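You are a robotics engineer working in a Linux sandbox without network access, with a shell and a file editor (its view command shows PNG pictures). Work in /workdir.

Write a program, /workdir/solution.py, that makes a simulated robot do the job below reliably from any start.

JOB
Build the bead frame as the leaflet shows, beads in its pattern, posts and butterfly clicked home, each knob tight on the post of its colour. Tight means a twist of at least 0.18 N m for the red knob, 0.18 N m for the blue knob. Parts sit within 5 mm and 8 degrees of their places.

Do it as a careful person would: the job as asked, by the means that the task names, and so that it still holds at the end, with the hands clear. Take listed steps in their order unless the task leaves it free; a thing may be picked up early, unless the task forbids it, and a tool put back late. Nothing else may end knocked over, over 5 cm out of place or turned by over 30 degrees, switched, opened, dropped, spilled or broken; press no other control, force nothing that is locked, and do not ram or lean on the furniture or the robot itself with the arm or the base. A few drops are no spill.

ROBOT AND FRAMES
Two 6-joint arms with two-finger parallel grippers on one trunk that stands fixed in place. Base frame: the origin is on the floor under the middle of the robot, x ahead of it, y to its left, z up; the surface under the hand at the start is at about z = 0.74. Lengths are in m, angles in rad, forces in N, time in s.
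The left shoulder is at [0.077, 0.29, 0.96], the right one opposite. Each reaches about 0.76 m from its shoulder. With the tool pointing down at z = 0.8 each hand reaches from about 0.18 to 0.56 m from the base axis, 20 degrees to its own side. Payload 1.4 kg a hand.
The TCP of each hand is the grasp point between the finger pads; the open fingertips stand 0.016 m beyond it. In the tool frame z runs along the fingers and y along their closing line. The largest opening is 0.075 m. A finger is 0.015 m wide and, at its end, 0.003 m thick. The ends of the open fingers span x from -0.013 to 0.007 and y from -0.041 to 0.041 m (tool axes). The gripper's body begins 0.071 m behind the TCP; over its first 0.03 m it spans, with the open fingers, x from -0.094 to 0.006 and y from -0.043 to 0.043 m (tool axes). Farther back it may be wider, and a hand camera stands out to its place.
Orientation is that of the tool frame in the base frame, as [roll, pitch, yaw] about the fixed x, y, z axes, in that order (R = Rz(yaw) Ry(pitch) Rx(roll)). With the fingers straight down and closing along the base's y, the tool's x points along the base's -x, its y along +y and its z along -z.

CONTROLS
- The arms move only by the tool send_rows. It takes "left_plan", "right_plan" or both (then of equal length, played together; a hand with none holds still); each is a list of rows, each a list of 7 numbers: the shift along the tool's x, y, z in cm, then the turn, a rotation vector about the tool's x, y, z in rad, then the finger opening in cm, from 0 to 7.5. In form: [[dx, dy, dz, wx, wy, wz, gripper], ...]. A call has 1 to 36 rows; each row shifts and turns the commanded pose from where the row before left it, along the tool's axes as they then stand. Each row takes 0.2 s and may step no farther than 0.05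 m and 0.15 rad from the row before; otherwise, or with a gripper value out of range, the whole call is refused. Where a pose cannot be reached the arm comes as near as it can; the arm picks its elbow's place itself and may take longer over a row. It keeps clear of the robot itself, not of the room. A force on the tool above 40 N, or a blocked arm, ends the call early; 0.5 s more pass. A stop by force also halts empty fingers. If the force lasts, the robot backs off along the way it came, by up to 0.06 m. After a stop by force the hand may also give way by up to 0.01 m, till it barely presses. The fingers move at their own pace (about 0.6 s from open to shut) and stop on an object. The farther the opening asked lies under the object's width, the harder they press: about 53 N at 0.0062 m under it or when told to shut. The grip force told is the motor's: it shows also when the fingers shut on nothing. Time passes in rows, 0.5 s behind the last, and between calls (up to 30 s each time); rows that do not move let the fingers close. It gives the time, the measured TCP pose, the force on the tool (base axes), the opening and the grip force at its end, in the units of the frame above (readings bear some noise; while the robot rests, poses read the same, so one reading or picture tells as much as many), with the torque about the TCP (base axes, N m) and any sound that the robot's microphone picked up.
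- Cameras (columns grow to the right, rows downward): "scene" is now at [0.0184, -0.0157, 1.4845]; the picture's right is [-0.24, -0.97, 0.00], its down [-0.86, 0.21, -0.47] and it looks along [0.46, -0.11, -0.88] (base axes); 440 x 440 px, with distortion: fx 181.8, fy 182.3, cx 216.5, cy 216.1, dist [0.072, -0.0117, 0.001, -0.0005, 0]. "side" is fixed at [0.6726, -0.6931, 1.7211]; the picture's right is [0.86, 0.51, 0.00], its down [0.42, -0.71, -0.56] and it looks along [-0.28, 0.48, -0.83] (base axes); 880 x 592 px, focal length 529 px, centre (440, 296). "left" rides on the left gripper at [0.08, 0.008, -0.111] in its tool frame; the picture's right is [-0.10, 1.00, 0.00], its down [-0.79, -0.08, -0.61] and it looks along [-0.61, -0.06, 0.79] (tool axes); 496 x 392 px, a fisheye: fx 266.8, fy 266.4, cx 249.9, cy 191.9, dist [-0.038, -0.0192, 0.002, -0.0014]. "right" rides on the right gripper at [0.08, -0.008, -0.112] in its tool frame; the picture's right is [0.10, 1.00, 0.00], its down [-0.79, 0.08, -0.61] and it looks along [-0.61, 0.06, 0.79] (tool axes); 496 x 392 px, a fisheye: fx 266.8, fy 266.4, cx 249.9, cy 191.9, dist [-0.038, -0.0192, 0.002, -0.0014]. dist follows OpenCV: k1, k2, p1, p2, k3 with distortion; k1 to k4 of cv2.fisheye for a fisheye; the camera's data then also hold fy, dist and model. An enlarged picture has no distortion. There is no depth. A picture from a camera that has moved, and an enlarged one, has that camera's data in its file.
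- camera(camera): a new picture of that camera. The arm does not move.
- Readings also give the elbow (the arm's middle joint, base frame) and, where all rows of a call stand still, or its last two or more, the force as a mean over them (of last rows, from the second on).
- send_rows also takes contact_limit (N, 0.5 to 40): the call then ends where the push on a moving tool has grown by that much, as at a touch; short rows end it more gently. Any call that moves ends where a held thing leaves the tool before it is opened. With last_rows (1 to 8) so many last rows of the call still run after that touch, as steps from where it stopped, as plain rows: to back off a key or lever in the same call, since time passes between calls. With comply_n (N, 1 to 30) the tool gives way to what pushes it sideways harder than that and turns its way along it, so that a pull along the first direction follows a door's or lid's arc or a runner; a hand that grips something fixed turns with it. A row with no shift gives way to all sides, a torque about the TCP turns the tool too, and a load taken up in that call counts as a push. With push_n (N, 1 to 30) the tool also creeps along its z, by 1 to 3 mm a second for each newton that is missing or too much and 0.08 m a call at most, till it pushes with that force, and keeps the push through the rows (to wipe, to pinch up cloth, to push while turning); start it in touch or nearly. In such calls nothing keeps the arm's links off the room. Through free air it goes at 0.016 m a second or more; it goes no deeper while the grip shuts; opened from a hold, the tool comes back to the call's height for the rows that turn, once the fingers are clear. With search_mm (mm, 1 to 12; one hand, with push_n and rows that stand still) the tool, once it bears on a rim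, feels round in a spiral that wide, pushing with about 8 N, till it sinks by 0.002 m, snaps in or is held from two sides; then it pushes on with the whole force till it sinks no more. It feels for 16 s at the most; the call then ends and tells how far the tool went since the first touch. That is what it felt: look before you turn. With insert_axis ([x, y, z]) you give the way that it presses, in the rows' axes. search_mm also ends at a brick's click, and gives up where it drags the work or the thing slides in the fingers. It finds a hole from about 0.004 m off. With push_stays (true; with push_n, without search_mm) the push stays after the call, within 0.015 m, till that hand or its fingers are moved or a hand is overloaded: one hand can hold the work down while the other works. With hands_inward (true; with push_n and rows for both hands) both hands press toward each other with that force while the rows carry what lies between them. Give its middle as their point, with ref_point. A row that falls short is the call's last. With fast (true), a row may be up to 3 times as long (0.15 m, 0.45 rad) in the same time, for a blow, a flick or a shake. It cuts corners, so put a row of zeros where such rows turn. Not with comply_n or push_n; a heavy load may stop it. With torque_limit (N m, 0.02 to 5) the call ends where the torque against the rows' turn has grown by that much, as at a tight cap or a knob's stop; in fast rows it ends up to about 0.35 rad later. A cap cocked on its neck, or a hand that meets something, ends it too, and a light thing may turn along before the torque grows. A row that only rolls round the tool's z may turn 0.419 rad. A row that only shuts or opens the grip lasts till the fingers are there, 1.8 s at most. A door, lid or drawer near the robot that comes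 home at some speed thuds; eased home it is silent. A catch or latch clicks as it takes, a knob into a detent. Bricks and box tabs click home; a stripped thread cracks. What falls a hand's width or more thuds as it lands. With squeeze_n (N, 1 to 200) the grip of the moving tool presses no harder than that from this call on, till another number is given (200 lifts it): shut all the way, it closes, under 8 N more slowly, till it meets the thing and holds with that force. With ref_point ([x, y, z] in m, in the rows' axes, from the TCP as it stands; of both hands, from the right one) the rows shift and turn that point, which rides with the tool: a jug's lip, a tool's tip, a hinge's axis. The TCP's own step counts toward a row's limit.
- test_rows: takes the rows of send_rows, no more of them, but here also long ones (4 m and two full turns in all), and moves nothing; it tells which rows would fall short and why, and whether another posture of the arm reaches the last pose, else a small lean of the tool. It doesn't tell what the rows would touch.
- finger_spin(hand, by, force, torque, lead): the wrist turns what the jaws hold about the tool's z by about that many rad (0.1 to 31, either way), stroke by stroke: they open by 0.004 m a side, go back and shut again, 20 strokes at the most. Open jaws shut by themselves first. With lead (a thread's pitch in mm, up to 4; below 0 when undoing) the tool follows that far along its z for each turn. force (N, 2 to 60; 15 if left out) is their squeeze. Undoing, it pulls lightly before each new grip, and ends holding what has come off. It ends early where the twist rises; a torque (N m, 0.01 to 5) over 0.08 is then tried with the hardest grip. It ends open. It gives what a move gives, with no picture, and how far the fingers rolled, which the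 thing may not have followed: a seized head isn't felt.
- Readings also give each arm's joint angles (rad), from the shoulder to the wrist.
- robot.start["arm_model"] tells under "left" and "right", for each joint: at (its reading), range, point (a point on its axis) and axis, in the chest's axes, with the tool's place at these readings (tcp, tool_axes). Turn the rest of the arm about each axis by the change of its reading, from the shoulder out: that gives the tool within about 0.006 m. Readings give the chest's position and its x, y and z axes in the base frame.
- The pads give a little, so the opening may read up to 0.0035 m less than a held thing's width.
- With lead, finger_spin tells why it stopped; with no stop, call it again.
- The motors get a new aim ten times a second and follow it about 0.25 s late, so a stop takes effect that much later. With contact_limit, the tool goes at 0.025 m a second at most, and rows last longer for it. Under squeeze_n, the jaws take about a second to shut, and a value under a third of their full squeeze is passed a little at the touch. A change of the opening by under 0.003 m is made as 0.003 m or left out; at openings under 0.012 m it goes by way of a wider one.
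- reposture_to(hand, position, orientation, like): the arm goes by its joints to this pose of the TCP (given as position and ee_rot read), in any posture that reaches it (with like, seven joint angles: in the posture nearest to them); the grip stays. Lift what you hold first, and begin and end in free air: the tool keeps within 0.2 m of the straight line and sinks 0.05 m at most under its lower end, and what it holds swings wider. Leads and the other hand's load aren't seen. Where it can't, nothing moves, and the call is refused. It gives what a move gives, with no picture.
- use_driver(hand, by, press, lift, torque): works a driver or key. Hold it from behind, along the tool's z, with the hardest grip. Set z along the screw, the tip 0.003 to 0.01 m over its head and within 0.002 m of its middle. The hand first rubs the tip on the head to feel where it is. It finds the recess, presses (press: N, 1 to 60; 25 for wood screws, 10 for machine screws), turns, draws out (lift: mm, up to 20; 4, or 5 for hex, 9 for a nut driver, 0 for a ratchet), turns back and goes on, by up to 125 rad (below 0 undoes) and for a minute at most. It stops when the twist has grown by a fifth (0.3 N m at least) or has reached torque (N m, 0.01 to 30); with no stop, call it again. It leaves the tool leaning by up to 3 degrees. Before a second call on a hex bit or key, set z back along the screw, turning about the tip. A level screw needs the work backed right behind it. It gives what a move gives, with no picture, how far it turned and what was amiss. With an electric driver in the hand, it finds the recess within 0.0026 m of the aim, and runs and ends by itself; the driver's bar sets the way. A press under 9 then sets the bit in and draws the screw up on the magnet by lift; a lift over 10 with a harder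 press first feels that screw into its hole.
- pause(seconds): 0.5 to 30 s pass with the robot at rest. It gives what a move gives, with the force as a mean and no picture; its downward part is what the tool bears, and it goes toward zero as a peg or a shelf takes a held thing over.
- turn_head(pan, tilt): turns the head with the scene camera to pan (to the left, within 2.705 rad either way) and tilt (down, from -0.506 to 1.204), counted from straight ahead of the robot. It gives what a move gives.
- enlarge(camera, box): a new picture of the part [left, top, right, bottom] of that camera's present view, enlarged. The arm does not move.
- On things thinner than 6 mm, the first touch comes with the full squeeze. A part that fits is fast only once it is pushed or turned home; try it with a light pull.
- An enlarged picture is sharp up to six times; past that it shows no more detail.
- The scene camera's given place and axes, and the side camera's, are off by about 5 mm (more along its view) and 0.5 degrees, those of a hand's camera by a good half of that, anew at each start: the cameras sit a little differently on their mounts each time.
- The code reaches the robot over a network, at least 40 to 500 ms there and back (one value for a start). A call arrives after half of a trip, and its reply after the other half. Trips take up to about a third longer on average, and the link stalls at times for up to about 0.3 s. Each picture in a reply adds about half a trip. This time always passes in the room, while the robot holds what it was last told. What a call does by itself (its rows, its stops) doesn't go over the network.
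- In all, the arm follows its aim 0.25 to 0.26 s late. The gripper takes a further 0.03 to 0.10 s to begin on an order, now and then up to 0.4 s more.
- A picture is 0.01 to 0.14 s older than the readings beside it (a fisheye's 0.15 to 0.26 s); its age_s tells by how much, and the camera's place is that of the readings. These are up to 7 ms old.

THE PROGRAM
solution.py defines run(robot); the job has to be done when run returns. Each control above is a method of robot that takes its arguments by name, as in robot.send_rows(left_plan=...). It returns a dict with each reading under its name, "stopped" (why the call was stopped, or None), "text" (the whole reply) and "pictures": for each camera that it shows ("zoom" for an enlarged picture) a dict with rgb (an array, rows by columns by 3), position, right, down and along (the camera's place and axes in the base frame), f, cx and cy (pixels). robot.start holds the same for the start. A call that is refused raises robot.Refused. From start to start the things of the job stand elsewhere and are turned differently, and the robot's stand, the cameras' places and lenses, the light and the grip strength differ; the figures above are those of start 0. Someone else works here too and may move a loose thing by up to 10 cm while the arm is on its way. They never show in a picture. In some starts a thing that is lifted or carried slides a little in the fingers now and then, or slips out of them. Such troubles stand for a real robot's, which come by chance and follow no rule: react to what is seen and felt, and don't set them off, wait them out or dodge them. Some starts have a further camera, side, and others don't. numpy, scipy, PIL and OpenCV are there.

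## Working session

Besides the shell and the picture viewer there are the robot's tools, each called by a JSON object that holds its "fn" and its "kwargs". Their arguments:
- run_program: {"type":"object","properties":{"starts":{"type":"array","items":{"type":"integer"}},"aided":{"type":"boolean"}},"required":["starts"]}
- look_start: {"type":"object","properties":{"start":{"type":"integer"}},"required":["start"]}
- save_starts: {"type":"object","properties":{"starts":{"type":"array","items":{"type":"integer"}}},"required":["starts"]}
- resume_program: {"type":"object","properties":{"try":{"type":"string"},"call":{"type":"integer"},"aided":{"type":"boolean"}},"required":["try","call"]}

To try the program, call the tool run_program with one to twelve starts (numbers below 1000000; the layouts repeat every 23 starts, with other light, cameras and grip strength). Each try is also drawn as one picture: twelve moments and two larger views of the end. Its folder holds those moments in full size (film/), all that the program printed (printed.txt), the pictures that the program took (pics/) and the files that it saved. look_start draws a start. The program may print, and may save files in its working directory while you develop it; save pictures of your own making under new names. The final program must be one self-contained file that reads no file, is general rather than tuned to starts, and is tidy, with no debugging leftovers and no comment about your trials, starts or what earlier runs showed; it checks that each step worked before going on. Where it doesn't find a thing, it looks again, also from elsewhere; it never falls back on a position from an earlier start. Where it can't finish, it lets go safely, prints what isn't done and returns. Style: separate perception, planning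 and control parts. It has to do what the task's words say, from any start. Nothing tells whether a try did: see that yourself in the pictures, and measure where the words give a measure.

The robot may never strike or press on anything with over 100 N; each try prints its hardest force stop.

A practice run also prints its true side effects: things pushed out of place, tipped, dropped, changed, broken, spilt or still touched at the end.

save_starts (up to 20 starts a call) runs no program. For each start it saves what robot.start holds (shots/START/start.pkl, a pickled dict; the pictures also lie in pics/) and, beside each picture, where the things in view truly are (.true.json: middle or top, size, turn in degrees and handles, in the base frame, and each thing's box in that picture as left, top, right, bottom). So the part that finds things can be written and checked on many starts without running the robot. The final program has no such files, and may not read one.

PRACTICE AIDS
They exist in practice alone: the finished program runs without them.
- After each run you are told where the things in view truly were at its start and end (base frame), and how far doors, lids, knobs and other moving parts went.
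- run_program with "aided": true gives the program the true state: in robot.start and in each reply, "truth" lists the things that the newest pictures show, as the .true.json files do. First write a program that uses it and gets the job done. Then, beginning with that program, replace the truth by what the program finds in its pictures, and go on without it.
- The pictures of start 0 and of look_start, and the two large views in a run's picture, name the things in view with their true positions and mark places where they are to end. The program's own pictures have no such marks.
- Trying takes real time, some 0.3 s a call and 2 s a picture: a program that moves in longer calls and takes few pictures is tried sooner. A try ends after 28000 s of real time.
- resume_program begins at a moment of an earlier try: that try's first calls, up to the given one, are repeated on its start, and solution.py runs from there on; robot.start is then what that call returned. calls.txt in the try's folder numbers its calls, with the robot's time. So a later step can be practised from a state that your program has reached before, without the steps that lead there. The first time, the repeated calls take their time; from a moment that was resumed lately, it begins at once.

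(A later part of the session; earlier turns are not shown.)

```bash
cd /workdir && cat src/g_control.py
```

```text
# ======================================================================================
# Control: the arms and the cameras.
# ======================================================================================

class Trouble(Exception):
    """A step went wrong in a way that a new look may mend."""


def read_pose(reply, hand):
    return frame(reply[hand + "_position"], Rotation.from_euler("xyz", reply[hand + "_ee_rot"]).as_matrix())


class Arm:
    """One arm. Its methods take true poses; the commands are given in terms of the readings."""

    def __init__(self, robot, hand):
        self.robot, self.hand, self.load = robot, hand, None
        self.note(robot.start)
        self.model = ArmModel(hand, inverse(self.reading) @ given_pose(robot.start["pictures"][hand]))
        self.opening, self.snaps = WIDEST, 0
        self.start_afresh()

    def start_afresh(self):
        """Takes the command to be where the arm is, without trim for friction or bracing for a push."""
        self.command, self.trim, self.bracing = self.reading, np.zeros(6), np.eye(4)

    def note(self, reply):
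        self.reading, self.width = read_pose(reply, self.hand), reply[self.hand + "_width"]
        if self.load:
            self.load.thing.pose = self.pose @ self.load.pose

    @property
    def joints(self):
        return self.model.true_joints(solve_joints(self.hand, self.reading))

    @property
    def pose(self):
        return self.model.tool(self.joints)

    @property
    def parked(self):
        return np.abs(self.joints - PARKED).max() < 0.15

    @property
    def downward(self):
        """The direction in the readings that truly leads straight down."""
        high, low = self.model.reading(self.model.solve(np.array([self.pose, raised(self.pose, -0.005)])))
        return unit(low[:3, 3] - high[:3, 3])

    def at(self, thing):
        return np.linalg.norm(self.pose[:3, 3] - thing.centre) < 0.03

    def rows_through(self, commands):
        steps = [inverse(a) @ b for a, b in zip(commands, commands[1:])]
        return {self.hand + "_plan": [[float(v) for v in (*step[:3, 3] * 100, *rotation_vector(step[:3, :3]), self.opening * 100)]
                                      for step in steps]}

    def finish(self, reply, options):
        """Takes in a reply; where the robot went its own way, later rows start from where it is."""
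        self.note(reply)
        self.snaps += "snap" in reply["text"]
        if "push_n" in options:
            self.command = frame(self.downward * (self.command[2, 3] - self.reading[2, 3])) @ self.command
            self.trim[2] = 0
        if reply["stopped"] or "search_mm" in options or gap(self.reading, self.command)[0] > 0.04:
            self.start_afresh()
        if self.load and self.opening == 0 and self.width < self.load.width - 0.008:
            raise Trouble(f"the {self.load.thing.kind} has slipped out of the {self.hand} hand")

    def send(self, commands, **options):
        for first in range(0, len(commands), 36):
            part = [self.command, *commands[first:first + 36]]
            reply = self.robot.send_rows(**self.rows_through(part), **options)
            self.command = part[-1]
            self.finish(reply, options)
            if reply["stopped"]:
                break
        return reply

    def commands_along(self, route):
        """A command for each row of a move through postures, slowing down at each of them."""
        commands = []
        for a, b in zip(route, route[1:]):
            fine = np.linspace(0, 1, 40)
            tools = forward(self.hand, a + (b - a) * fine[:, None])[0]
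            turns = np.linalg.norm(rotation_vector(np.swapaxes(tools[:-1, :3, :3], 1, 2) @ tools[1:, :3, :3]), axis=1)
            rows = np.maximum(np.linalg.norm(np.diff(tools[:, :3, 3], axis=0), axis=1) / 0.04, turns / 0.125)
            rows = np.r_[0, np.cumsum(np.maximum(rows, np.abs(b - a).max() / 39 / 0.2))] + 1e-9 * fine
            count = int(rows[-1] + 2.2)
            speeds = np.minimum(1, np.minimum(np.arange(count), np.arange(count)[::-1]) * 0.5 + 0.4)
            shares = np.interp(np.cumsum(speeds) / speeds.sum() * rows[-1], rows, fine)
            commands += list(self.model.reading(a + (b - a) * shares[:, None]))
        return commands

    def follow(self, route):
        self.start_afresh()
        reply = self.send(self.commands_along(route))
        if reply["stopped"] or gap(self.pose, self.model.tool(route[-1]))[0] > 0.04:
            raise Trouble(f"the {self.hand} arm was held up on its way")

    def glide(self, *poses, step=0.014, swing=0.08, **options):
        """Moves in straight lines through the poses."""
        commands, last = [], self.command
        for pose in poses:
            joints = self.model.solve(pose)
            if self.model.slack(joints) < -0.12:
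                raise Trouble(f"a pose is out of the {self.hand} arm's reach")
            command = nudged(self.model.reading(joints), self.trim)
            distance, angle = gap(command, last)
            commands += list(between(last, command, int(max(distance / step, angle / swing)) + 1))
            last = command
        return self.send(commands, **options)

    def creep(self, *poses):
        """Moves through poses one call at a time, making up for friction and load from what the readings show."""
        for pose in poses:
            self.glide(pose)
            limit = np.repeat((0.03, 0.08), 3)
            miss = difference(pose, self.pose)
            self.trim = np.clip(self.trim + miss * np.where(np.abs(miss) > 0.1 * limit, 0.9, 0.6), -limit, limit)

    def relax(self):
        """Takes the load off whatever the hand bears on."""
        self.trim = np.zeros(6)
        self.glide(self.pose)

    def fingers(self, opening):
        self.opening = opening
        return self.send([self.command])

    def pushing(self, force):
        """The options for a push straight down with this force."""
        return {"push_n": force, "insert_axis": [float(v) for v in self.downward @ (self.command @ self.bracing)[:3, :3]]}

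    def press(self, force, search=None, rows=5):
        """Pushes straight down, feeling round for a hole if search (mm) is given."""
        return self.send([self.command] * rows, **self.pushing(force), **({"search_mm": search} if search else {}))

    def brace(self, force):
        """Winds each soft joint up by as much as it gives under this downward push, so that the push stays straight."""
        joints = solve_joints(self.hand, self.reading)
        wound = forward(self.hand, joints - force * joint_effects(self.hand, joints)[:, 2] / STIFFNESS)[0]
        before, self.bracing = self.bracing, inverse(self.reading) @ wound
        rows = self.rows_through([before, *between(before, self.bracing, 3 + int(gap(before, self.bracing)[0] / 0.015))])
        self.finish(self.robot.send_rows(**rows), {})


class Cameras:
    def __init__(self, robot, arms):
        self.robot, self.arms = robot, arms
        self.lenses = {name: robot.start["pictures"][name] for name in GREY_PATCH}
        self.gains = {name: white_balance(name, picture) for name, picture in self.lenses.items()}
        self.calibration = Calibration({hand: arm.model for hand, arm in arms.items()})
        self.head = given_pose(self.lenses["scene"])

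    def turn_head(self, pan, tilt):
        self.robot.turn_head(pan=pan, tilt=tilt)
        self.head = given_pose(self.robot.camera(camera="scene")["pictures"]["scene"])

    def pose(self, name):
        reading = self.head if name == "scene" else solve_joints(name, self.arms[name].reading)
        return self.calibration.camera_pose(name, reading)

    def blinds(self, name):
        """The robot's own bodies that may hide things from this camera."""
        if name in self.arms:
            return [(self.arms[name].pose, solid) for solid in gripper_solids(self.arms[name].width)]
        return [body for arm in self.arms.values() if not arm.parked for body in arm_bodies(arm.model, arm.joints, arm.width)]

    def close_ups(self, name, bodies, others, most=4):
        """Sharp views that together show most of the visible outline of the bodies."""
        lens, arm, blinds = self.lenses[name], self.arms.get(name), self.blinds(name)
        points = outline(blank_view(self.pose(name), blinds), bodies, others + blinds)[0]
        pixels = lens_pixels(lens, apply(inverse(self.pose(name)), points))
        left = ((pixels > 5) & (pixels < np.array(lens["rgb"].shape[1::-1]) - 5)).all(1)
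        tiles, views = np.abs(pixels[:, None] - pixels).max(2) < (75 if arm else 40), []
        while len(views) < most and left.sum() > 8 and (tiles & left).sum(1).max() > 8:
            tile = tiles[np.argmax((tiles & left).sum(1))] & left
            views.append(self.look(name, points[tile], 0.006))
            left &= ~tile
        return views

    def look(self, name, points, pad=0.0):
        """An enlarged view of the points, with pad metres to spare around them."""
        lens, local = self.lenses[name], apply(inverse(self.pose(name)), points)
        size = np.array(lens["rgb"].shape[1::-1])
        pixels = np.clip(lens_pixels(lens, local), 0, size)
        half = np.ptp(pixels, axis=0).max() / 2 + pad * lens["f"] / np.linalg.norm(local, axis=1).mean()
        half = int(np.clip(half, size.max() / 12 + 1, size.min() / 2))
        middle = np.clip((pixels.min(0) + pixels.max(0)) / 2, half, size - half).astype(int)
        for _ in range(3):
            picture = self.robot.enlarge(camera=name, box=[int(v) for v in (*middle - half, *middle + half)])["pictures"]["zoom"]
            reading = given_pose(picture)
            if name == "scene":
                break
            arm = self.arms[name]
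            before, arm.reading = arm.reading, reading @ inverse(arm.model.given_mount)
            reading = solve_joints(name, arm.reading)
            if gap(before, arm.reading)[0] < 0.0005:
                break
        view = View(picture["rgb"] * self.gains[name], picture["f"], (picture["cx"] - 0.5, picture["cy"] - 0.5),
                    self.calibration.camera_pose(name, reading), self.blinds(name))
        view.reading = reading
        return view
```

```bash
cd /workdir && cat src/f_planning.py | tail -n +331
```

```text
def stroke(model, knob, tool, way):
    """Tool poses about the knob, from the tool's yaw to the end of the wrist's range; way is -1 for clockwise."""
    poses = about_knob(knob, heading(tool @ inverse(KNOB_GRASP)) + way * np.arange(0, 4.6, 0.06))
    joints = model.solve(poses)
    roll = joints[:, 5] * np.sign(np.median(np.diff(joints[:, 5])))
    others = model.slack(np.c_[joints[:, :5], np.zeros(len(joints))])
    return poses[:max(1, int(np.cumprod((roll < JOINT_RANGE[5, 1] - 0.2) & (others > 0.03)).sum()))]


def reaches(models, points):
    """The level distances of points from the left and the right shoulder."""
    return np.stack([model.reach(points) for model in models.values()], -1)


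class Floor:
    """A map of how far each cell of the table is from each thing, and from the table's edge."""

    def __init__(self, things, table):
        self.things, self.table = things, table
        self.distances = [self.distance_map(thing) for thing in things]

    @staticmethod
    def cells(points):
        return (points[..., :2] - MAP_CORNER) / CELL

    def distance_map(self, thing):
        free = np.ones(MAP_SIZE[::-1], np.float32)
        for pose, solid in thing.bodies():
            hull = cv2.convexHull(self.cells(apply(pose, solid.corners)).astype(np.float32))
            paint(MAP_SIZE, hull[:, 0], 0, free)
        return cv2.distanceTransform(free.astype(np.uint8), cv2.DIST_L2, 5) * CELL

    @staticmethod
    def footprints(shape, poses):
        sparse = shape.skin[np.unique(np.round(apply(poses[0], shape.skin)[:, :2] / 0.012), axis=0, return_index=True)[1]]
        return apply(poses, sparse)[..., :2]

    def distances_to(self, shape, poses):
        """For each pose of the shape, its distance from each thing."""
        cells = np.round(self.cells(self.footprints(shape, poses))).astype(int)
        column, row = np.moveaxis(np.clip(cells, 0, np.array(MAP_SIZE) - 1), -1, 0)
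        return np.array([distance[row, column].min(1) for distance in self.distances]).T

    def room(self, shape, poses):
        """For each pose of the shape: its distance from each thing, and from the table's edge."""
        points = self.footprints(shape, poses)
        return self.distances_to(shape, poses), np.minimum(points - self.table[0], self.table[1] - points).min((1, 2))


def building_sites(models, base, things, table):
    """Poses for the base from which the arms can do every step, the best first, each with the things in its way."""
    others = [thing for thing in things if thing is not base]
    poses = np.array([flat(x, y, yaw * DEG) for yaw in (90, 75, 105, 60, 120) for x in np.arange(0.28, 0.401, 0.01)
                      for y in np.arange(-0.34, 0.341, 0.015)])
    poses = poses @ turn(Z * np.pi * (base.pose[1, 0] < 0))
    floor = Floor(others, table)
    room, edge = floor.room(base.shape, poses)
    fixed = np.array([thing.kind in ("stand", "leaflet") or thing.kind in STAND_DEPTH for thing in others])
    in_way = (room < np.where(fixed, 0.015, 0.020)) | (floor.room(SHAPES["rail"], poses)[0] < 0.06) & ~fixed
    posts = reaches(models, apply(poses, np.outer(list(POST_PLACES.values()), X)))
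    rods = reaches(models, apply(poses, np.outer(ROD_PLACES, X))).max(1)
    costs = in_way.sum(1) + 2 * np.abs(poses[:, 0, 0]) + 30 * np.clip(posts.min(2).max(1) - 0.325, 0, 1)
    costs += 40 * np.clip(0.035 - edge, 0, 1) + 40 * np.clip(0.05 - room[:, fixed].min(1), 0, 1)
    for thing in others:
        taking = reaches(models, thing.centre)
        placing = posts.max(1) if "post" in thing.kind else rods
        if thing.kind not in ("stand", "leaflet") and "knob" not in thing.kind:
            effort = 5 * np.clip(taking - 0.55, 0, 1) + 5 * np.clip(placing - 0.42, 0, 1)
            costs += np.minimum(np.where((taking < 0.68) & (placing < 0.60), effort, np.inf).min(1), 1.5 + 3 * (thing.kind in STAND_DEPTH))
    costs[(edge < 0.012) | (in_way & fixed).any(1) | (posts.min(2).max(1) > KNOB_REACH) | (posts.min((1, 2)) < 0.22)] = np.inf
    return [(poses[i], [thing for thing, hit in zip(others, in_way[i]) if hit]) for i in np.argsort(costs) if costs[i] < np.inf]


def stopover(models, thing, others, table, goal, keep_clear=()):
    """A transfer to a free place on the table from which the thing can go on to the goal, or at least nearer to that."""
    shape, planner = thing.shape, Planner(models, thing, others)
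    floor = Floor(others + list(keep_clear), table)
    places = np.array([(x, y) for x in np.arange(0.22, 0.62, 0.02) for y in np.arange(-0.8, 0.6, 0.02)])
    tall = np.array([apply(other.pose, other.shape.corners)[:, 2].max() > TABLE + 0.06 or other in keep_clear
                     for other in floor.things])
    target = reaches(models, goal.poses[0, :3, 3])
    beyond = 100 * (target - KNOB_REACH) if goal.slant < 0.1 else 10 * (target - 0.47)
    onward = (8 * np.abs(reaches(models, places) - 0.34) + np.maximum(beyond, 0)).min(1)
    giving = (8 * np.clip(reaches(models, places) - 0.42, 0, 1) + 100 * (reaches(models, places) > 0.66) + 20 * np.clip(
        reaches(models, thing.centre) - max(0.6, reaches(models, thing.centre).min()), 0, 1)).min(1)
    fallback = None
    for rest in sorted((rest for rest in shape.rests if lean(rest) < lean(thing.pose) + 0.5 or len(shape.rests) == 1), key=lean):
        round_ = lean(rest) < 0.1 and shape.order > 4
        yaws = np.arange(0, 360 / shape.order if lean(rest) < 0.1 else 360, 30) * DEG
        options = []
        for yaw in yaws[:1] if round_ else yaws:
            poses = np.array([shift(*place) for place in places]) @ flat(0, 0, yaw) @ rest
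            room, edge = floor.room(shape, poses)
            costs = onward + giving + np.linalg.norm(places - thing.centre[:2], axis=1)
            costs += 60 * np.clip(np.where(tall, 0.075, 0.04) - room, 0, 1).max(1) + 50 * np.clip(0.06 - edge, 0, 1)
            costs[(room < np.where(tall, 0.03, 0.02)).any(1) | (edge < 0.015)] = np.inf
            for _ in range(8):
                options.append((costs.min(), poses[np.argmin(costs)]))
                costs[np.linalg.norm(places - places[np.argmin(costs)], axis=1) < 0.05] = np.inf
        for cost, pose in sorted(options, key=lambda option: option[0])[:16]:
            plan = cost < 50 and planner.transfer(Goal(pose @ shape.twins, 0.02, 0.008 * (lean(rest) > 1)), effort=80)
            if plan and Planner(models, Thing(thing.kind, pose), others + list(keep_clear)).transfer(goal, effort=80):
                return plan
            fallback = fallback or plan
    return fallback or None


def resting_place(models, hand, load, others, table):
    """A free place on the table where the hand can put what it holds, at worst just as it is held; or None."""
    shape, floor, options = load.thing.shape, Floor(others, table), []
    as_held = frame(axes=load.thing.pose[:3, :3]) @ frame(-shape.centre)
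    as_held = raised(as_held, -apply(as_held, shape.corners)[:, 2].min())
    places = np.array([(x, y) for x in np.arange(0.22, 0.62, 0.02) for y in np.arange(-0.8, 0.6, 0.02)])
    places = places[np.abs(models[hand].reach(places) - 0.38) < 0.15]
    for rest, yaw in itertools.product(shape.rests + [as_held], np.arange(0, 360, 30) * DEG):
        poses = np.array([shift(*place) for place in places]) @ flat(0, 0, yaw) @ rest
        room, edge = floor.room(shape, poses)
        costs = 5 * np.abs(models[hand].reach(places) - 0.36) + 60 * np.clip(0.07 - np.minimum(room.min(1), edge), 0, 1)
        costs += 20 if rest is as_held else 3 * lean(rest)
        options += [(costs[i], poses[i]) for i in np.argsort(costs)[:12:4] if min(room[i].min(), edge[i]) > 0.015]
    planner = Planner(models, load.thing, others)
    for _, pose in sorted(options, key=lambda option: option[0]):
        end = planner.best_end(hand, inverse(load.pose), load.width, Goal(pose @ shape.twins, 0.03, 0.022))
        if end is not None:
            return end
    return None


def finger_strokes(thing, length, azimuth, hooks):
    """Costs and tool poses with which shut fingers draw the thing nearer by its far rim.

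    Rolled on its side, the hand can lie flatter and so reach farther than it can for a grasp.
    The hook is how far the fingertips get below the rim; short of the rim, they press on the top.
    """
    corners, outward = apply(thing.pose, thing.shape.corners) - thing.centre, flat(0, 0, azimuth)[:3, 0]
    steps = np.linspace(0, length + 0.005, 7)
    for hook, slant, roll in itertools.product(hooks, np.arange(44, 70, 3) * DEG, np.array([90, -90, 105, -105, 75, -75]) * DEG):
        slope = 83 * DEG - slant
        rim = corners[np.argmax(corners @ (outward * np.sin(slope) + Z * np.cos(slope)))]
        start = thing.centre + outward * (rim @ outward + hook / np.tan(slope)) + Z * (rim[2] + 0.003 - max(hook, 0.005))
        tools = np.tile(np.eye(4), (len(steps), 1, 1))
        tools[:, :3, :3] = spins(2, azimuth) @ spins(1, 1.5 * steps - slant) @ DOWN @ spins(2, roll)
        tools[:, :3, 3] = start - np.outer(steps, outward)
        yield slant ** 2 - 200 * hook + 3 * abs(np.cos(roll)), tools @ shift(z=-FINGERTIP)


def stick_strokes(thing, length, azimuth, load):
    """Costs and tool poses with which the foot of a tall load, leaning outward, draws the thing nearer."""
    far = (apply(inverse(flat(*thing.centre[:2], azimuth)) @ thing.pose, thing.shape.corners)).max(0)
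    axis = load.pose[:3, 2] * np.sign(load.pose[2, 2])
    for tilt in np.arange(0, 41, 5) * DEG:
        tool = frame(axes=spins(1, -np.arctan2(axis[0], axis[2]) - tilt) @ DOWN)
        points = apply(tool @ load.pose, np.vstack([load.thing.shape.skin, load.thing.shape.corners]))
        points, tool = points + Z * (lift := 0.006 - points[:, 2].min()), raised(tool, lift)
        foot = points[points[:, 2] < far[2] + 0.004]
        tool = shift(far[0] + 0.008 - foot[:, 0].min(), -(foot[:, 1].min() + foot[:, 1].max()) / 2) @ tool
        yield 3 * abs(tilt - 0.3), np.array([flat(*thing.centre[:2], azimuth) @ shift(-step) @ tool
                                             for step in np.linspace(0, length + 0.008, 7)])


def rake(model, thing, others, load=None, hooks=(0.009, 0.006, 0.003, 0.0, -0.002, -0.004), slack=0.2):
    """The tool's poses as a hand, empty or with a tall load, comes down and draws a far thing nearer, and the thing's way.

    From the first and the last of the poses the hand's camera sees the thing.
    """
    floor, options, above = Floor(others, None), [], 0.055 if load else 0.03
    room = Room(model, others, load.width, (load.thing, load.pose)) if load else Room(model, others, 0.0)
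    for length, swerve in itertools.product((0.08, 0.06, 0.04), np.array([0, 12, -12, 24, -24]) * DEG):
        azimuth = np.arctan2(*(thing.centre - shoulder(model.hand))[1::-1]) + swerve
        way = -length * flat(0, 0, azimuth)[:3, 0]
        if floor.distances_to(thing.shape, np.array([frame(way * share) @ thing.pose for share in (0.5, 0.75, 1)])).min() > 0.010:
            strokes = stick_strokes(thing, length, azimuth, load) if load else finger_strokes(thing, length, azimuth, hooks)
            options += [(cost - 25 * length + abs(swerve), tools, way) for cost, tools in strokes]
    for _, tools, way in sorted(options, key=lambda option: option[0]):
        if model.slack(model.solve(tools)).min() > (slack if load else 0.06) and all(
                room.clearance_at(some).min() > 0.005 for some in (tools[::6], tools[1:6], raised(tools[::6], above))):
            tools = [raised(tools[0], above * share) for share in (1, 0.7, 0.4, 0.2)] + [*tools, raised(tools[-1], above)]
            if not load:
                return np.array(tools), way
            for aside in (frame(side * unit(np.cross(way, Z))) for side in (0.06, -0.06)):
                if all(room.clearance_at(between(tool, aside @ tool, 4)).min() > 0.005 for tool in (tools[0], tools[-1])):
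                    return np.array([aside @ tools[0], *tools, aside @ tools[-1]]), way
    return None


def beyond_fingers(model, thing, others):
    """Whether a small thing lies so far off that even fingertips cannot hook it, once the rods and posts are gone."""
    low = [other for other in others if not other.shape.tall or other.kind == "leaflet"]
    return thing.shape.radius < 0.05 and model.reach(thing.centre) > 0.67 and not rake(model, thing, low, hooks=(0.005,))


def errand(models, hand, stick, thing, others, goal):
    """A transfer of a tall part to its goal by a grasp that lets it rake the far thing nearer on the way; or None."""
    for slant in np.array([20, 30, 40, 50]) * DEG:
        planner = Planner(models, stick, others + [thing])
        tools = stick.pose @ planner.grasps
        planner.costs[(tools[:, 2, 0] > -np.sin(slant - 0.02)) | (tools[:, 2, 3] < TABLE + 0.11)] = np.inf
        plan = planner.transfer(goal, [hand])
        if plan and rake(models[hand], thing, others, Load(stick, inverse(plan.grasp), plan.width), slack=0.22):
            return plan
    return None


def lookouts(room, points, things, count, farthest=0.45):
    """Varied postures in the open from which the hand's camera sees most of the points."""
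    target = points.mean(0)
    joints = RANDOM.uniform((-1.2, -0.2, 0.8, 0.2, 1.2, -1.5), (1.2, 1.3, 2.2, 1.4, 1.95, 1.5), (6000, 6))
    tools = room.model.tool(joints)
    cameras = tools @ room.model.mount
    rays = target - cameras[:, :3, 3]
    distances = np.linalg.norm(rays, axis=1)
    good = ((unit(rays) * cameras[:, :3, 2]).sum(1) > np.cos(32 * DEG)) & (unit(rays)[:, 2] < -0.5) & (distances > 0.16)
    good &= (tools[:, 2, 2] < -0.6) & (tools[:, 0, 3] > 0.2)
    good = np.flatnonzero(good & (distances < max(farthest, np.min(distances[good], initial=9) + 0.1)))[:250]
    good = good[room.clearance(joints[good]) > room.margin + 0.005] if len(good) else good
    hand, shares = gripper_solids(WIDEST), []
    for i in good:
        seen = unit(apply(inverse(cameras[i]), points))[:, 2] > np.cos(42 * DEG)
        shares.append((seen & ~hidden(cameras[i, :3, 3], points, [(tools[i], s) for s in hand] + bodies_of(things))).mean())
    chosen, shares = [], np.array(shares)
    while len(chosen) < count and shares.max(initial=0) > 0.3:
        apart = np.min([np.linalg.norm((joints[good] - other) * (1, 1, 1, 1, 1, 0.5), axis=1) for other in chosen], 0) if chosen else 0
        best = np.argmax((2 * np.minimum(shares, 0.8) - 2 * distances[good] + np.minimum(apart, 1.0)) - 9 * (shares <= 0.3))
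        chosen.append(joints[good[best]])
        shares[best] = 0
    return chosen


def showing_pose(room, tool, load, things, across_base, head):
    """A pose near the tool's in which the cameras see the load against a background of another colour."""
    options, model = [], room.model
    for offset in (0, 0.04, -0.04, 0.065, -0.065):
        pose = frame(offset * across_base) @ tool
        if room.clearance_at(between(tool, pose, 6)).min() > 0.008:
            views = [blank_view(pose @ model.mount, [(pose, solid) for solid in gripper_solids(load.width)])]
            views += [blank_view(head, arm_bodies(model, model.solve(pose), load.width))] * int(load.thing.shape.tall)
            bodies, merit = Thing(load.thing.kind, pose @ load.pose).bodies(), 0
            foot = min(apply(place, solid.corners)[:, 2].min() for place, solid in bodies) + TENON * ("post" in load.thing.kind)
            for view in views:
                heights = outline(view, bodies, bodies_of(things) + view.blinds)[0][:, 2]
                merit += np.sqrt(len(heights) + 5 * (heights < foot + 0.02).sum())
            options.append((merit * (1 - abs(offset)), offset))
    return frame(max(options, default=(0, 0))[1] * across_base) @ tool
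```

```bash
cd /workdir && cat src/h_workshop.py
```

```text
# ======================================================================================
# The workshop: the looks and moves that every step is made of.
# ======================================================================================

ASTRAY = 0.025                           # a thing found farther than this from where it was seen needs a new plan


def box_corners(low, high):
    return np.array(list(itertools.product(*zip(low, high))), float)


def corners_of(thing):
    return apply(thing.pose, np.vstack([solid.bounds for solid in thing.shape.solids]))


def stray(shape, a, b):
    """How far the shape's farthest point moves from one pose to the other."""
    return np.linalg.norm(apply(a, shape.corners) - apply(b, shape.corners), axis=1).max()


def nearest_twin(thing, pose):
    """The turn that leaves the thing looking the same and brings it nearest to the pose."""
    twins = thing.shape.twins
    if thing.shape.order > 4:
        twins = twins[::thing.shape.order]
        rest = inverse(thing.pose)[None] @ pose
        twins = np.array([twin @ turn(Z * heading(inverse(twin) @ rest[0])) for twin in twins])
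    return min(twins, key=lambda twin: gap(thing.pose @ twin, pose)[1])


class Workshop:
    """Knows what is where on the table, and handles single things."""

    def __init__(self, robot):
        self.robot = robot
        self.arms = {hand: Arm(robot, hand) for hand in SIDES}
        self.models = {hand: arm.model for hand, arm in self.arms.items()}
        self.cameras = Cameras(robot, self.arms)
        self.things, self.table, self.base, self.pattern, self.leaflet_seen = [], None, None, None, None
        self.margin = 0.035

    def others(self, *things):
        return [thing for thing in self.things if thing not in things]

    def loose(self, kind):
        return [thing for thing in self.things if thing.kind == kind and thing.seat is None]

    def nearest_arm(self, point):
        return min(self.arms.values(), key=lambda arm: arm.model.reach(point))

    def room(self, arm, margin=None):
        things = self.others(arm.load.thing) if arm.load else self.things
        load = arm.load and (arm.load.thing, arm.load.pose)
        return Room(arm.model, things, max(arm.width, arm.opening), load, margin or self.margin)

    # ---- moving ----

    def go(self, arm, joints):
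        """Moves to a posture by a roomy way; failing that, it first edges out of where it is, then takes a narrow way."""
        route = self.room(arm).path(arm.joints, joints)
        if route is None and self.back_away(arm, 0.0, self.margin):
            route = self.room(arm).path(arm.joints, joints)
        for margin in (0.012, 0.005):
            route = self.room(arm, margin).path(arm.joints, joints) if route is None else route
        if route is None:
            raise Trouble(f"there is no clear way for the {arm.hand} arm")
        arm.follow(route)

    def travel(self, arm, joints):
        """Moves one arm through the open, with the other out of its way."""
        for other in self.arms.values():
            if other is not arm:
                self.park(other)
        self.go(arm, joints)

    def park(self, arm):
        """Takes the arm out of the head's view; a load stays over the table."""
        if arm.load:
            self.go(arm, WAITING)
        elif not arm.parked:
            self.go(arm, PARKED)

    def set_fingers(self, arm, opening):
        """Opens or shuts empty fingers, at a place where nothing is in their way."""
        rooms = [Room(arm.model, self.things, width) for width in np.linspace(arm.width, opening, 5)]
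        if min(room.clearance(arm.joints[None])[0] for room in rooms) < 0.007:
            self.travel(arm, WAITING)
        arm.fingers(opening)

    def back_away(self, arm, least=0.01, roomy=ROOMY):
        way = self.room(arm).way_out(arm.pose, least, roomy)
        if way is not None:
            arm.glide(way)
        return way is not None

    # ---- looking ----

    def view_from_above(self):
        for arm in self.arms.values():
            self.park(arm)
        tiles = [box_corners((x, y, TABLE), (x + 0.42, y + 0.42, TABLE)) for x in (0.1, 0.5) for y in (-1.0, -0.6, -0.2, 0.2)]
        return top_view([self.cameras.look("scene", tile, 0.01) for tile in tiles])

    def read_leaflet(self):
        tiles = [box_corners((0.6, y, TABLE), (0.8, y + 0.6, TABLE + 0.3)) for y in (-0.75, -0.2)]
        axes = LOOKING_DOWN @ turn(X * 50 * DEG)[:3, :3]
        pose, _ = find_leaflet(stitch([self.cameras.look("scene", tile) for tile in tiles], axes, 600, (450, 220), (850, 420)))
        halves = [apply(pose @ SHEET_POSE, box_corners((0, y, 0), (0, y + SHEET[0] / 2, SHEET[1]))) for y in (-SHEET[0] / 2, 0)]
        views = [self.cameras.look("scene", half, 0.02) for half in halves]
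        return read_pattern(stitch(views, axes, 1000, (750, 350), (1400, 700)), pose)

    def survey(self):
        """Reads the leaflet, and finds the table and what lies on it."""
        for arm in self.arms.values():
            if not arm.parked:
                arm.follow(np.array([arm.joints, np.r_[arm.joints[0], PARKED[1:]], PARKED]))
        for pan, tilt in ((0.0, 0.85), (0.25, 0.7), (-0.3, 0.7), HEAD):
            self.cameras.turn_head(pan, tilt)
            self.pattern, pose = self.read_leaflet()
            if self.pattern:
                break
        self.cameras.turn_head(*HEAD)
        top = self.view_from_above()
        self.table = find_table(top)
        self.leaflet_seen = level(pose)
        self.things = find_kit(top, [Thing("leaflet", self.leaflet_seen)], self.table)
        if not self.pattern or not self.loose("base"):
            raise Trouble("the leaflet's pattern or the base is not to be made out")
        self.base = self.loose("base")[0]

    def look_again(self):
        """Finds the frame anew, and the loose things that have left their places."""
        top, leaflet = self.view_from_above(), self.loose("leaflet")[0]
        correction = self.cameras.pose("scene") @ inverse(self.cameras.head)
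        leaflet.pose = grounded(correction @ self.leaflet_seen, self.leaflet_seen, leaflet.shape, top.eye)
        held = [arm.load.thing for arm in self.arms.values() if arm.load]
        built = [thing for thing in self.things if thing.seat is not None]
        kept = [thing for thing in self.others(self.base, *built)
                if thing is leaflet or thing in held or still_there(top, thing, self.others(thing))]
        if self.base not in held:
            pose = find_frame(top, self.frame_solids(built), self.base.pose, kept, self.table)
            if pose is None:
                raise Trouble("the frame is not to be found")
            self.set_base(pose)
        self.things = find_kit(top, kept + [self.base] + built, self.table, fallen=True)

    def search(self, kind):
        """A further part of this kind, or None. The hands' cameras look for it, first where the head sees least."""
        points, bodies = map_points(TABLE + 0.015)[::10, ::10].reshape(-1, 3), bodies_of(self.things)
        free = np.min([solid.distance(apply(inverse(pose), points)) for pose, solid in bodies], axis=0) > 0.01
        points = points[free & on_table(points, self.table) & (reaches(self.models, points).min(1) < 0.75)]
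        unseen = np.where(hidden(self.cameras.pose("scene")[:3, 3], points, bodies), 1, 0.05)
        near = np.linalg.norm(points[:, None] - points, axis=2) < 0.12
        for _ in range(14):
            middle = np.argmax(near @ unseen)
            arm = self.nearest_arm(points[middle])
            sought = points[near[middle] & (unseen > 0.3 * unseen[near[middle]].max())]
            for joints in lookouts(self.room(arm), sought, self.things, 1, 0.35):
                if self.room(arm).path(arm.joints, joints) is not None:
                    self.travel(arm, joints)
                    view = self.cameras.look(arm.hand, sought, 0.1)
                    if found := find_kind(view, kind, 1, self.things, self.table, fallen=True):
                        return found[0]
                    unseen[(sample(view.valid, view.pixels(points)) > 0.99) & ~hidden(view.eye, points, bodies + view.blinds)] *= 0.02
            unseen[near[middle]] *= 0.4
        return None

    def make_sure(self, thing):
        """Looks from near by how a thing lies; false if it is not to be seen there."""
        arm = self.nearest_arm(thing.centre)
        for _ in self.viewpoints(arm, thing, 2, here=False):
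            view = self.cameras.look(arm.hand, corners_of(thing), 0.03)
            for found in find_kind(view, thing.kind, 1, self.others(thing), self.table, fallen=True):
                log('  made sure', thing.kind, round(lean(thing.pose) / DEG), round(lean(found.pose) / DEG), round(found.merit, 2), mm(np.r_[found.centre - thing.centre, 0, 0, 0]))
                thing.pose, thing.sure = found.pose, True
                return True
        return False

    def calibrate(self, count):
        """Shows the base to all cameras, to learn how the arms and the cameras truly stand."""
        base, calibration = self.base, self.cameras.calibration
        others = bodies_of(self.others(base))
        for arm in self.arms.values():
            self.park(arm)
        overview = self.cameras.look("scene", corners_of(base), 0.02)
        first = fit_outline([overview], base.shape.solids, base.pose, spread(base.pose, [0.01] * 3, [0.03] * 3), others)
        if first.support < 0.5:
            raise Trouble("the base is not where it was seen")
        calibration.new_place(base.pose)
        calibration.add("scene", overview, first)

        def unmoved():
            again = self.cameras.look("scene", corners_of(base), 0.02)
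            pose = again.pose @ inverse(overview.pose) @ first.pose
            fit = fit_outline([again], base.shape.solids, pose, spread(pose, [0.0003] * 3, [0.001] * 3), others, 2.0)
            log('  unmoved', round(fit.merit, 2), round(first.merit, 2), fit.seen)
            return fit.seen > 60 and fit.merit > 0.8 * first.merit

        for arm in self.arms.values():
            todo = lookouts(self.room(arm), apply(base.pose, base.shape.skin[::25]), self.others(base), count)
            while todo:
                joints = todo.pop(int(np.argmin([np.abs(joints - arm.joints).max() for joints in todo])))
                if self.room(arm).path(arm.joints, joints) is None:
                    continue
                self.travel(arm, joints)
                view = self.cameras.look(arm.hand, corners_of(base), 0.04)
                if not unmoved():
                    self.park(arm)
                    if not unmoved():
                        raise Trouble("the base has been moved")
                doubt = spread(base.pose, [0.012] * 3, [0.05] * 3, pivot=view.eye)
                start = rough_match(view, base.shape.solids, base.pose, doubt, others)
                fit = fit_outline([view], base.shape.solids, base.pose, doubt, others, 16.0, start)
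                if fit.support > 0.5:
                    calibration.add(arm.hand, view, fit)
                    base.pose = calibration.solve()

    def measure(self, name, solids, pose, others, doubts, turns=(0,), also=()):
        """Fits solids to a new view, within the first of the doubts that will do, and then to close-ups if it is coarse.

        also holds views from other cameras that count as well.
        """
        corners = apply(pose, np.vstack([solid.bounds for solid in solids]))
        view, best = self.cameras.look(name, corners, 0.014), None
        for doubt in doubts:
            fit = locate([view, *also], solids, pose, doubt, others, turns)
            if best is None or fit.merit > (best[0].merit + 1) / 2 or fit.support > 0.5 > best[0].support:
                best = fit, doubt
            if best[0].merit > 0.85:
                break
        fit, doubt = best
        if fit.support < 0.5 or fit.seen < 15:
            return None
        if view.focal < 1.8 * self.cameras.lenses[name]["f"]:
            return self.refine(name, solids, pose, others, doubt, fit.pose, fit.pose, also)
        return fit.pose

    def refine(self, name, solids, pose, others, doubt, start, otherwise=None, also=()):
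        views = self.cameras.close_ups(name, [(start, solid) for solid in solids], others)
        fit = views and fit_outline([*views, *also], solids, pose, doubt, others, 8.0, start)
        return fit.pose if fit and fit.support > 0.55 else otherwise

    def examine(self, name, thing, *doubts, also=()):
        """The thing's pose in a new view of the place where it should be, or None."""
        turns = np.array([0, 1, -1]) * 15 * DEG if "knob" in thing.kind else (0,)
        pose = self.measure(name, thing.shape.details, thing.pose, bodies_of(self.others(thing)), doubts, turns, also)
        return None if pose is None else pose @ nearest_twin(Thing(thing.kind, pose), thing.pose)

    def find_again(self, arm, thing):
        """Measures a resting thing with the hand's camera; false if it is not seen about where it was."""
        tilt = 0.05 if thing.kind in STAND_DEPTH else 0.01
        if thing.seat is None and not in_stand(thing):
            thing.pose = raised(thing.pose, TABLE - apply(thing.pose, thing.shape.corners)[:, 2].min())
        pose = self.examine(arm.hand, thing, spread(thing.pose, (0.003, 0.003, 0.002), (0.006, 0.006, 0.06), pivot=thing.centre),
                            spread(thing.pose, (0.007, 0.007, 0.003), (tilt, tilt, 0.2), pivot=thing.centre))
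        if pose is not None:
            thing.pose = pose
        return pose is not None

    def viewpoints(self, arm, thing, count, here=True):
        """Pauses here where the arm is, and then at further places from which its camera sees the thing."""
        if here and not arm.parked:
            yield
        points = apply(thing.pose, thing.shape.skin[::len(thing.shape.skin) // 40 + 1])
        for joints in lookouts(self.room(arm), points, self.others(thing), count, 0.3):
            if self.room(arm).path(arm.joints, joints) is not None:
                self.travel(arm, joints)
                yield

    def check_load(self, arm, also=()):
        """Measures how the load sits between the fingers."""
        load, tool = arm.load, arm.pose
        pose = self.examine(arm.hand, load.thing, *(
            spread(load.thing.pose, (slide, 0.001, 0.7 * slide), (0.008, 10 * slide, 0.008), tool[:3, :3], tool[:3, 3])
            for slide in (0.002, 0.006, 0.015)), also=also)
        if pose is not None:
            load.thing.pose, load.pose = pose, inverse(arm.pose) @ pose
        return pose is not None

    def hangs(self, arm, stand, height):
        """Whether the stand is seen so far above the table rather than on it."""
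        view = self.cameras.look(arm.hand, corners_of(stand), 0.02)
        others = [(arm.load.thing.pose, solid) for solid in arm.load.thing.shape.solids]
        resting, hanging = (locate([view], stand.shape.solids, pose, spread(pose, [0.003] * 3, [tilt] * 3, pivot=arm.pose[:3, 3]), others)
                            for pose, tilt in ((stand.pose, 0.01), (raised(stand.pose, height), 0.05)))
        return hanging.pose[2, 3] > TABLE + 0.012 and hanging.merit > max(0.55, resting.merit + 0.15)

    def head_views(self, thing):
        """A view of the thing from the head, set right by the frame that it also shows; none if that is hidden."""
        view = self.cameras.look("scene", np.vstack([corners_of(thing), corners_of(self.base)]), 0.01)
        doubt = spread(self.base.pose, [0.003] * 3, [0.003] * 3)
        fit = fit_outline([view], self.base.shape.solids, self.base.pose, doubt, bodies_of(self.others(self.base)))
        log('  head view', mm(difference(fit.pose, self.base.pose)), round(fit.support, 2), fit.seen)
        view.pose, view.play = self.base.pose @ inverse(fit.pose) @ view.pose, 0.001
        return [view] if fit.support > 0.6 and fit.seen > 60 else []

    def watch_load(self, arm):
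        """Measures with the head's camera where a long load is, at the height that the arm gives it."""
        load = arm.load
        pose = self.examine("scene", load.thing, spread(load.thing.pose, (0.003, 0.003, 0.0005), (0.003, 0.003, 0.02)))
        if pose is not None:
            load.thing.pose, load.pose = pose, inverse(arm.pose) @ pose
        return pose is not None

    def set_base(self, pose):
        self.base.pose = pose
        for thing in self.things:
            if thing.seat is not None:
                thing.pose = pose @ thing.seat

    def frame_solids(self, parts):
        return self.base.shape.solids + [Solid(apply(thing.seat, solid.corners), solid.colour)
                                         for thing in parts for solid in thing.shape.details]

    def check_frame(self, name, just_seen=False):
        """Measures the base, with the posts and the rail if they are on it."""
        firm = [thing for thing in self.things if thing.seat is not None and thing.kind.endswith(("post", "rail"))]
        solids = self.frame_solids(firm)
        others, guess = bodies_of(self.others(self.base, *firm)), level(self.base.pose)
        doubt = spread(guess, (0.004, 0.004, 0.002), (0.006, 0.006, 0.015))
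        pose = self.refine(name, solids, guess, others, doubt, self.base.pose) if just_seen else None
        if pose is None:
            pose = self.measure(name, solids, guess, others, [doubt])
        if pose is not None:
            self.set_base(pose)
        return pose is not None

    # ---- handling ----

    def grip(self, plan):
        """Comes up to the thing, looking twice whether it is still there, and shuts the fingers on it."""
        arm, thing, seen = self.arms[plan.hand], plan.thing, plan.thing.centre
        self.set_fingers(arm, opening_for(plan.width))
        room, tool = self.room(arm), thing.pose @ plan.grasp
        stops = [inverse(tool) @ stop for least in (0.065, 0.03) if (stop := room.way_out(tool, least)) is not None]
        if not stops:
            raise Trouble(f"there is no way in to the {thing.kind}")
        self.travel(arm, arm.model.solve(tool @ stops[0]))
        found = self.find_again(arm, thing)
        if found and len(stops) > 1 and np.linalg.norm(thing.centre - seen) < ASTRAY:
            arm.creep(thing.pose @ plan.grasp @ stops[1])
            found = self.find_again(arm, thing)
        if not found or np.linalg.norm(thing.centre - seen) > ASTRAY:
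            thing.failed_grasps.append(plan.grasp)
            thing.sure = found
            raise Trouble(f"the {thing.kind} is not where it was seen")
        tool = thing.pose @ plan.grasp
        arm.creep(*between(tool @ stops[-1], tool, 4))
        arm.fingers(0)
        if abs(arm.width + 0.0015 - plan.width) > 0.005:
            thing.failed_grasps.append(plan.grasp)
            raise Trouble(f"the {arm.hand} hand has missed the {thing.kind}")
        return arm

    def take(self, plan):
        """Grips the thing and lifts it; if it sticks in its stand, both are set down again."""
        arm, thing = self.grip(plan), plan.thing
        tool = thing.pose @ plan.grasp
        arm.load = Load(thing, inverse(plan.grasp), plan.width)
        stands = [stand for stand in self.loose("stand") if overlaps(thing, [stand], 0.002)]
        lifted = raised(tool, lift_height(thing))
        arm.glide(*between(tool, lifted, 4))
        if gap(arm.pose, lifted)[0] > 0.008:
            arm.creep(lifted, lifted)
        if stands and self.hangs(arm, stands[0], (arm.pose - tool)[2, 3]):
            arm.glide(tool, step=0.006)
            thing.failed_grasps.append(plan.grasp)
            self.let_go(arm)
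            raise Trouble(f"the {thing.kind} sticks in its stand")
        return arm

    def let_go(self, arm):
        """Opens the fingers a little and backs away."""
        arm.load = None
        arm.fingers(opening_for(arm.width, 0.0055))
        self.back_away(arm, 0.03)

    def put_down(self, arm, pose):
        self.travel(arm, arm.model.solve(raised(pose, 0.028) @ inverse(arm.load.pose)))
        self.check_load(arm)
        tool = pose @ inverse(arm.load.pose)
        lowest = min(apply(tool, solid.corners)[:, 2].min() for solid in gripper_solids(arm.width) + camera_solids(arm.hand))
        tool = raised(tool, max(-0.002, TABLE + 0.001 - lowest))
        arm.creep(raised(tool, 0.018), raised(tool, 0.010))
        arm.glide(tool, step=0.005)
        thing = arm.load.thing
        arm.fingers(opening_for(arm.load.width, 0.0015))
        self.robot.pause(seconds=1)
        self.let_go(arm)
        thing.pose = pose
        if not any(self.find_again(arm, thing) for _ in self.viewpoints(arm, thing, 1)):
            thing.sure = False
            raise Trouble(f"the {thing.kind} has not stayed where it was put")

    def draw_nearer(self, thing):
        """Rakes a far thing over the table with the fingertips or a tall load; false if they cannot get there."""
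        arm = self.nearest_arm(thing.centre)
        for _ in range(3):
            plan, seen = rake(arm.model, thing, self.others(thing, arm.load and arm.load.thing), arm.load), thing.centre
            if plan is None:
                return False
            tools, way = plan
            if not arm.load:
                self.set_fingers(arm, 0)
            self.travel(arm, arm.model.solve(tools[0]))
            if not self.find_again(arm, thing):
                thing.sure = False
                raise Trouble(f"the {thing.kind} is not where it was seen")
            if np.linalg.norm(thing.centre - seen) < 0.004:
                break
        tools = frame(thing.centre - seen) @ tools
        log('  rake', thing.kind, thing.centre.round(3), round(np.arccos(-tools[0, 2, 2]) / DEG), apply(tools[0], Z * FINGERTIP) - thing.centre, way)
        arm.creep(*tools[1:])
        thing.pose = frame(way) @ thing.pose
        if not self.find_again(arm, thing):
            raise Trouble(f"the {thing.kind} has not come along")
        return True

    def recover(self):
        """Gets the hands clear after a mishap, and looks at the table anew."""
        for arm in self.arms.values():
            if arm.load and arm.width < arm.load.width - 0.008:
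                self.things.remove(arm.load.thing)
                arm.load = None
            if not arm.parked:
                if not arm.load and arm.opening == 0:
                    arm.fingers(opening_for(arm.width, 0.006))
                self.back_away(arm, 0.0)
        self.look_again()
```

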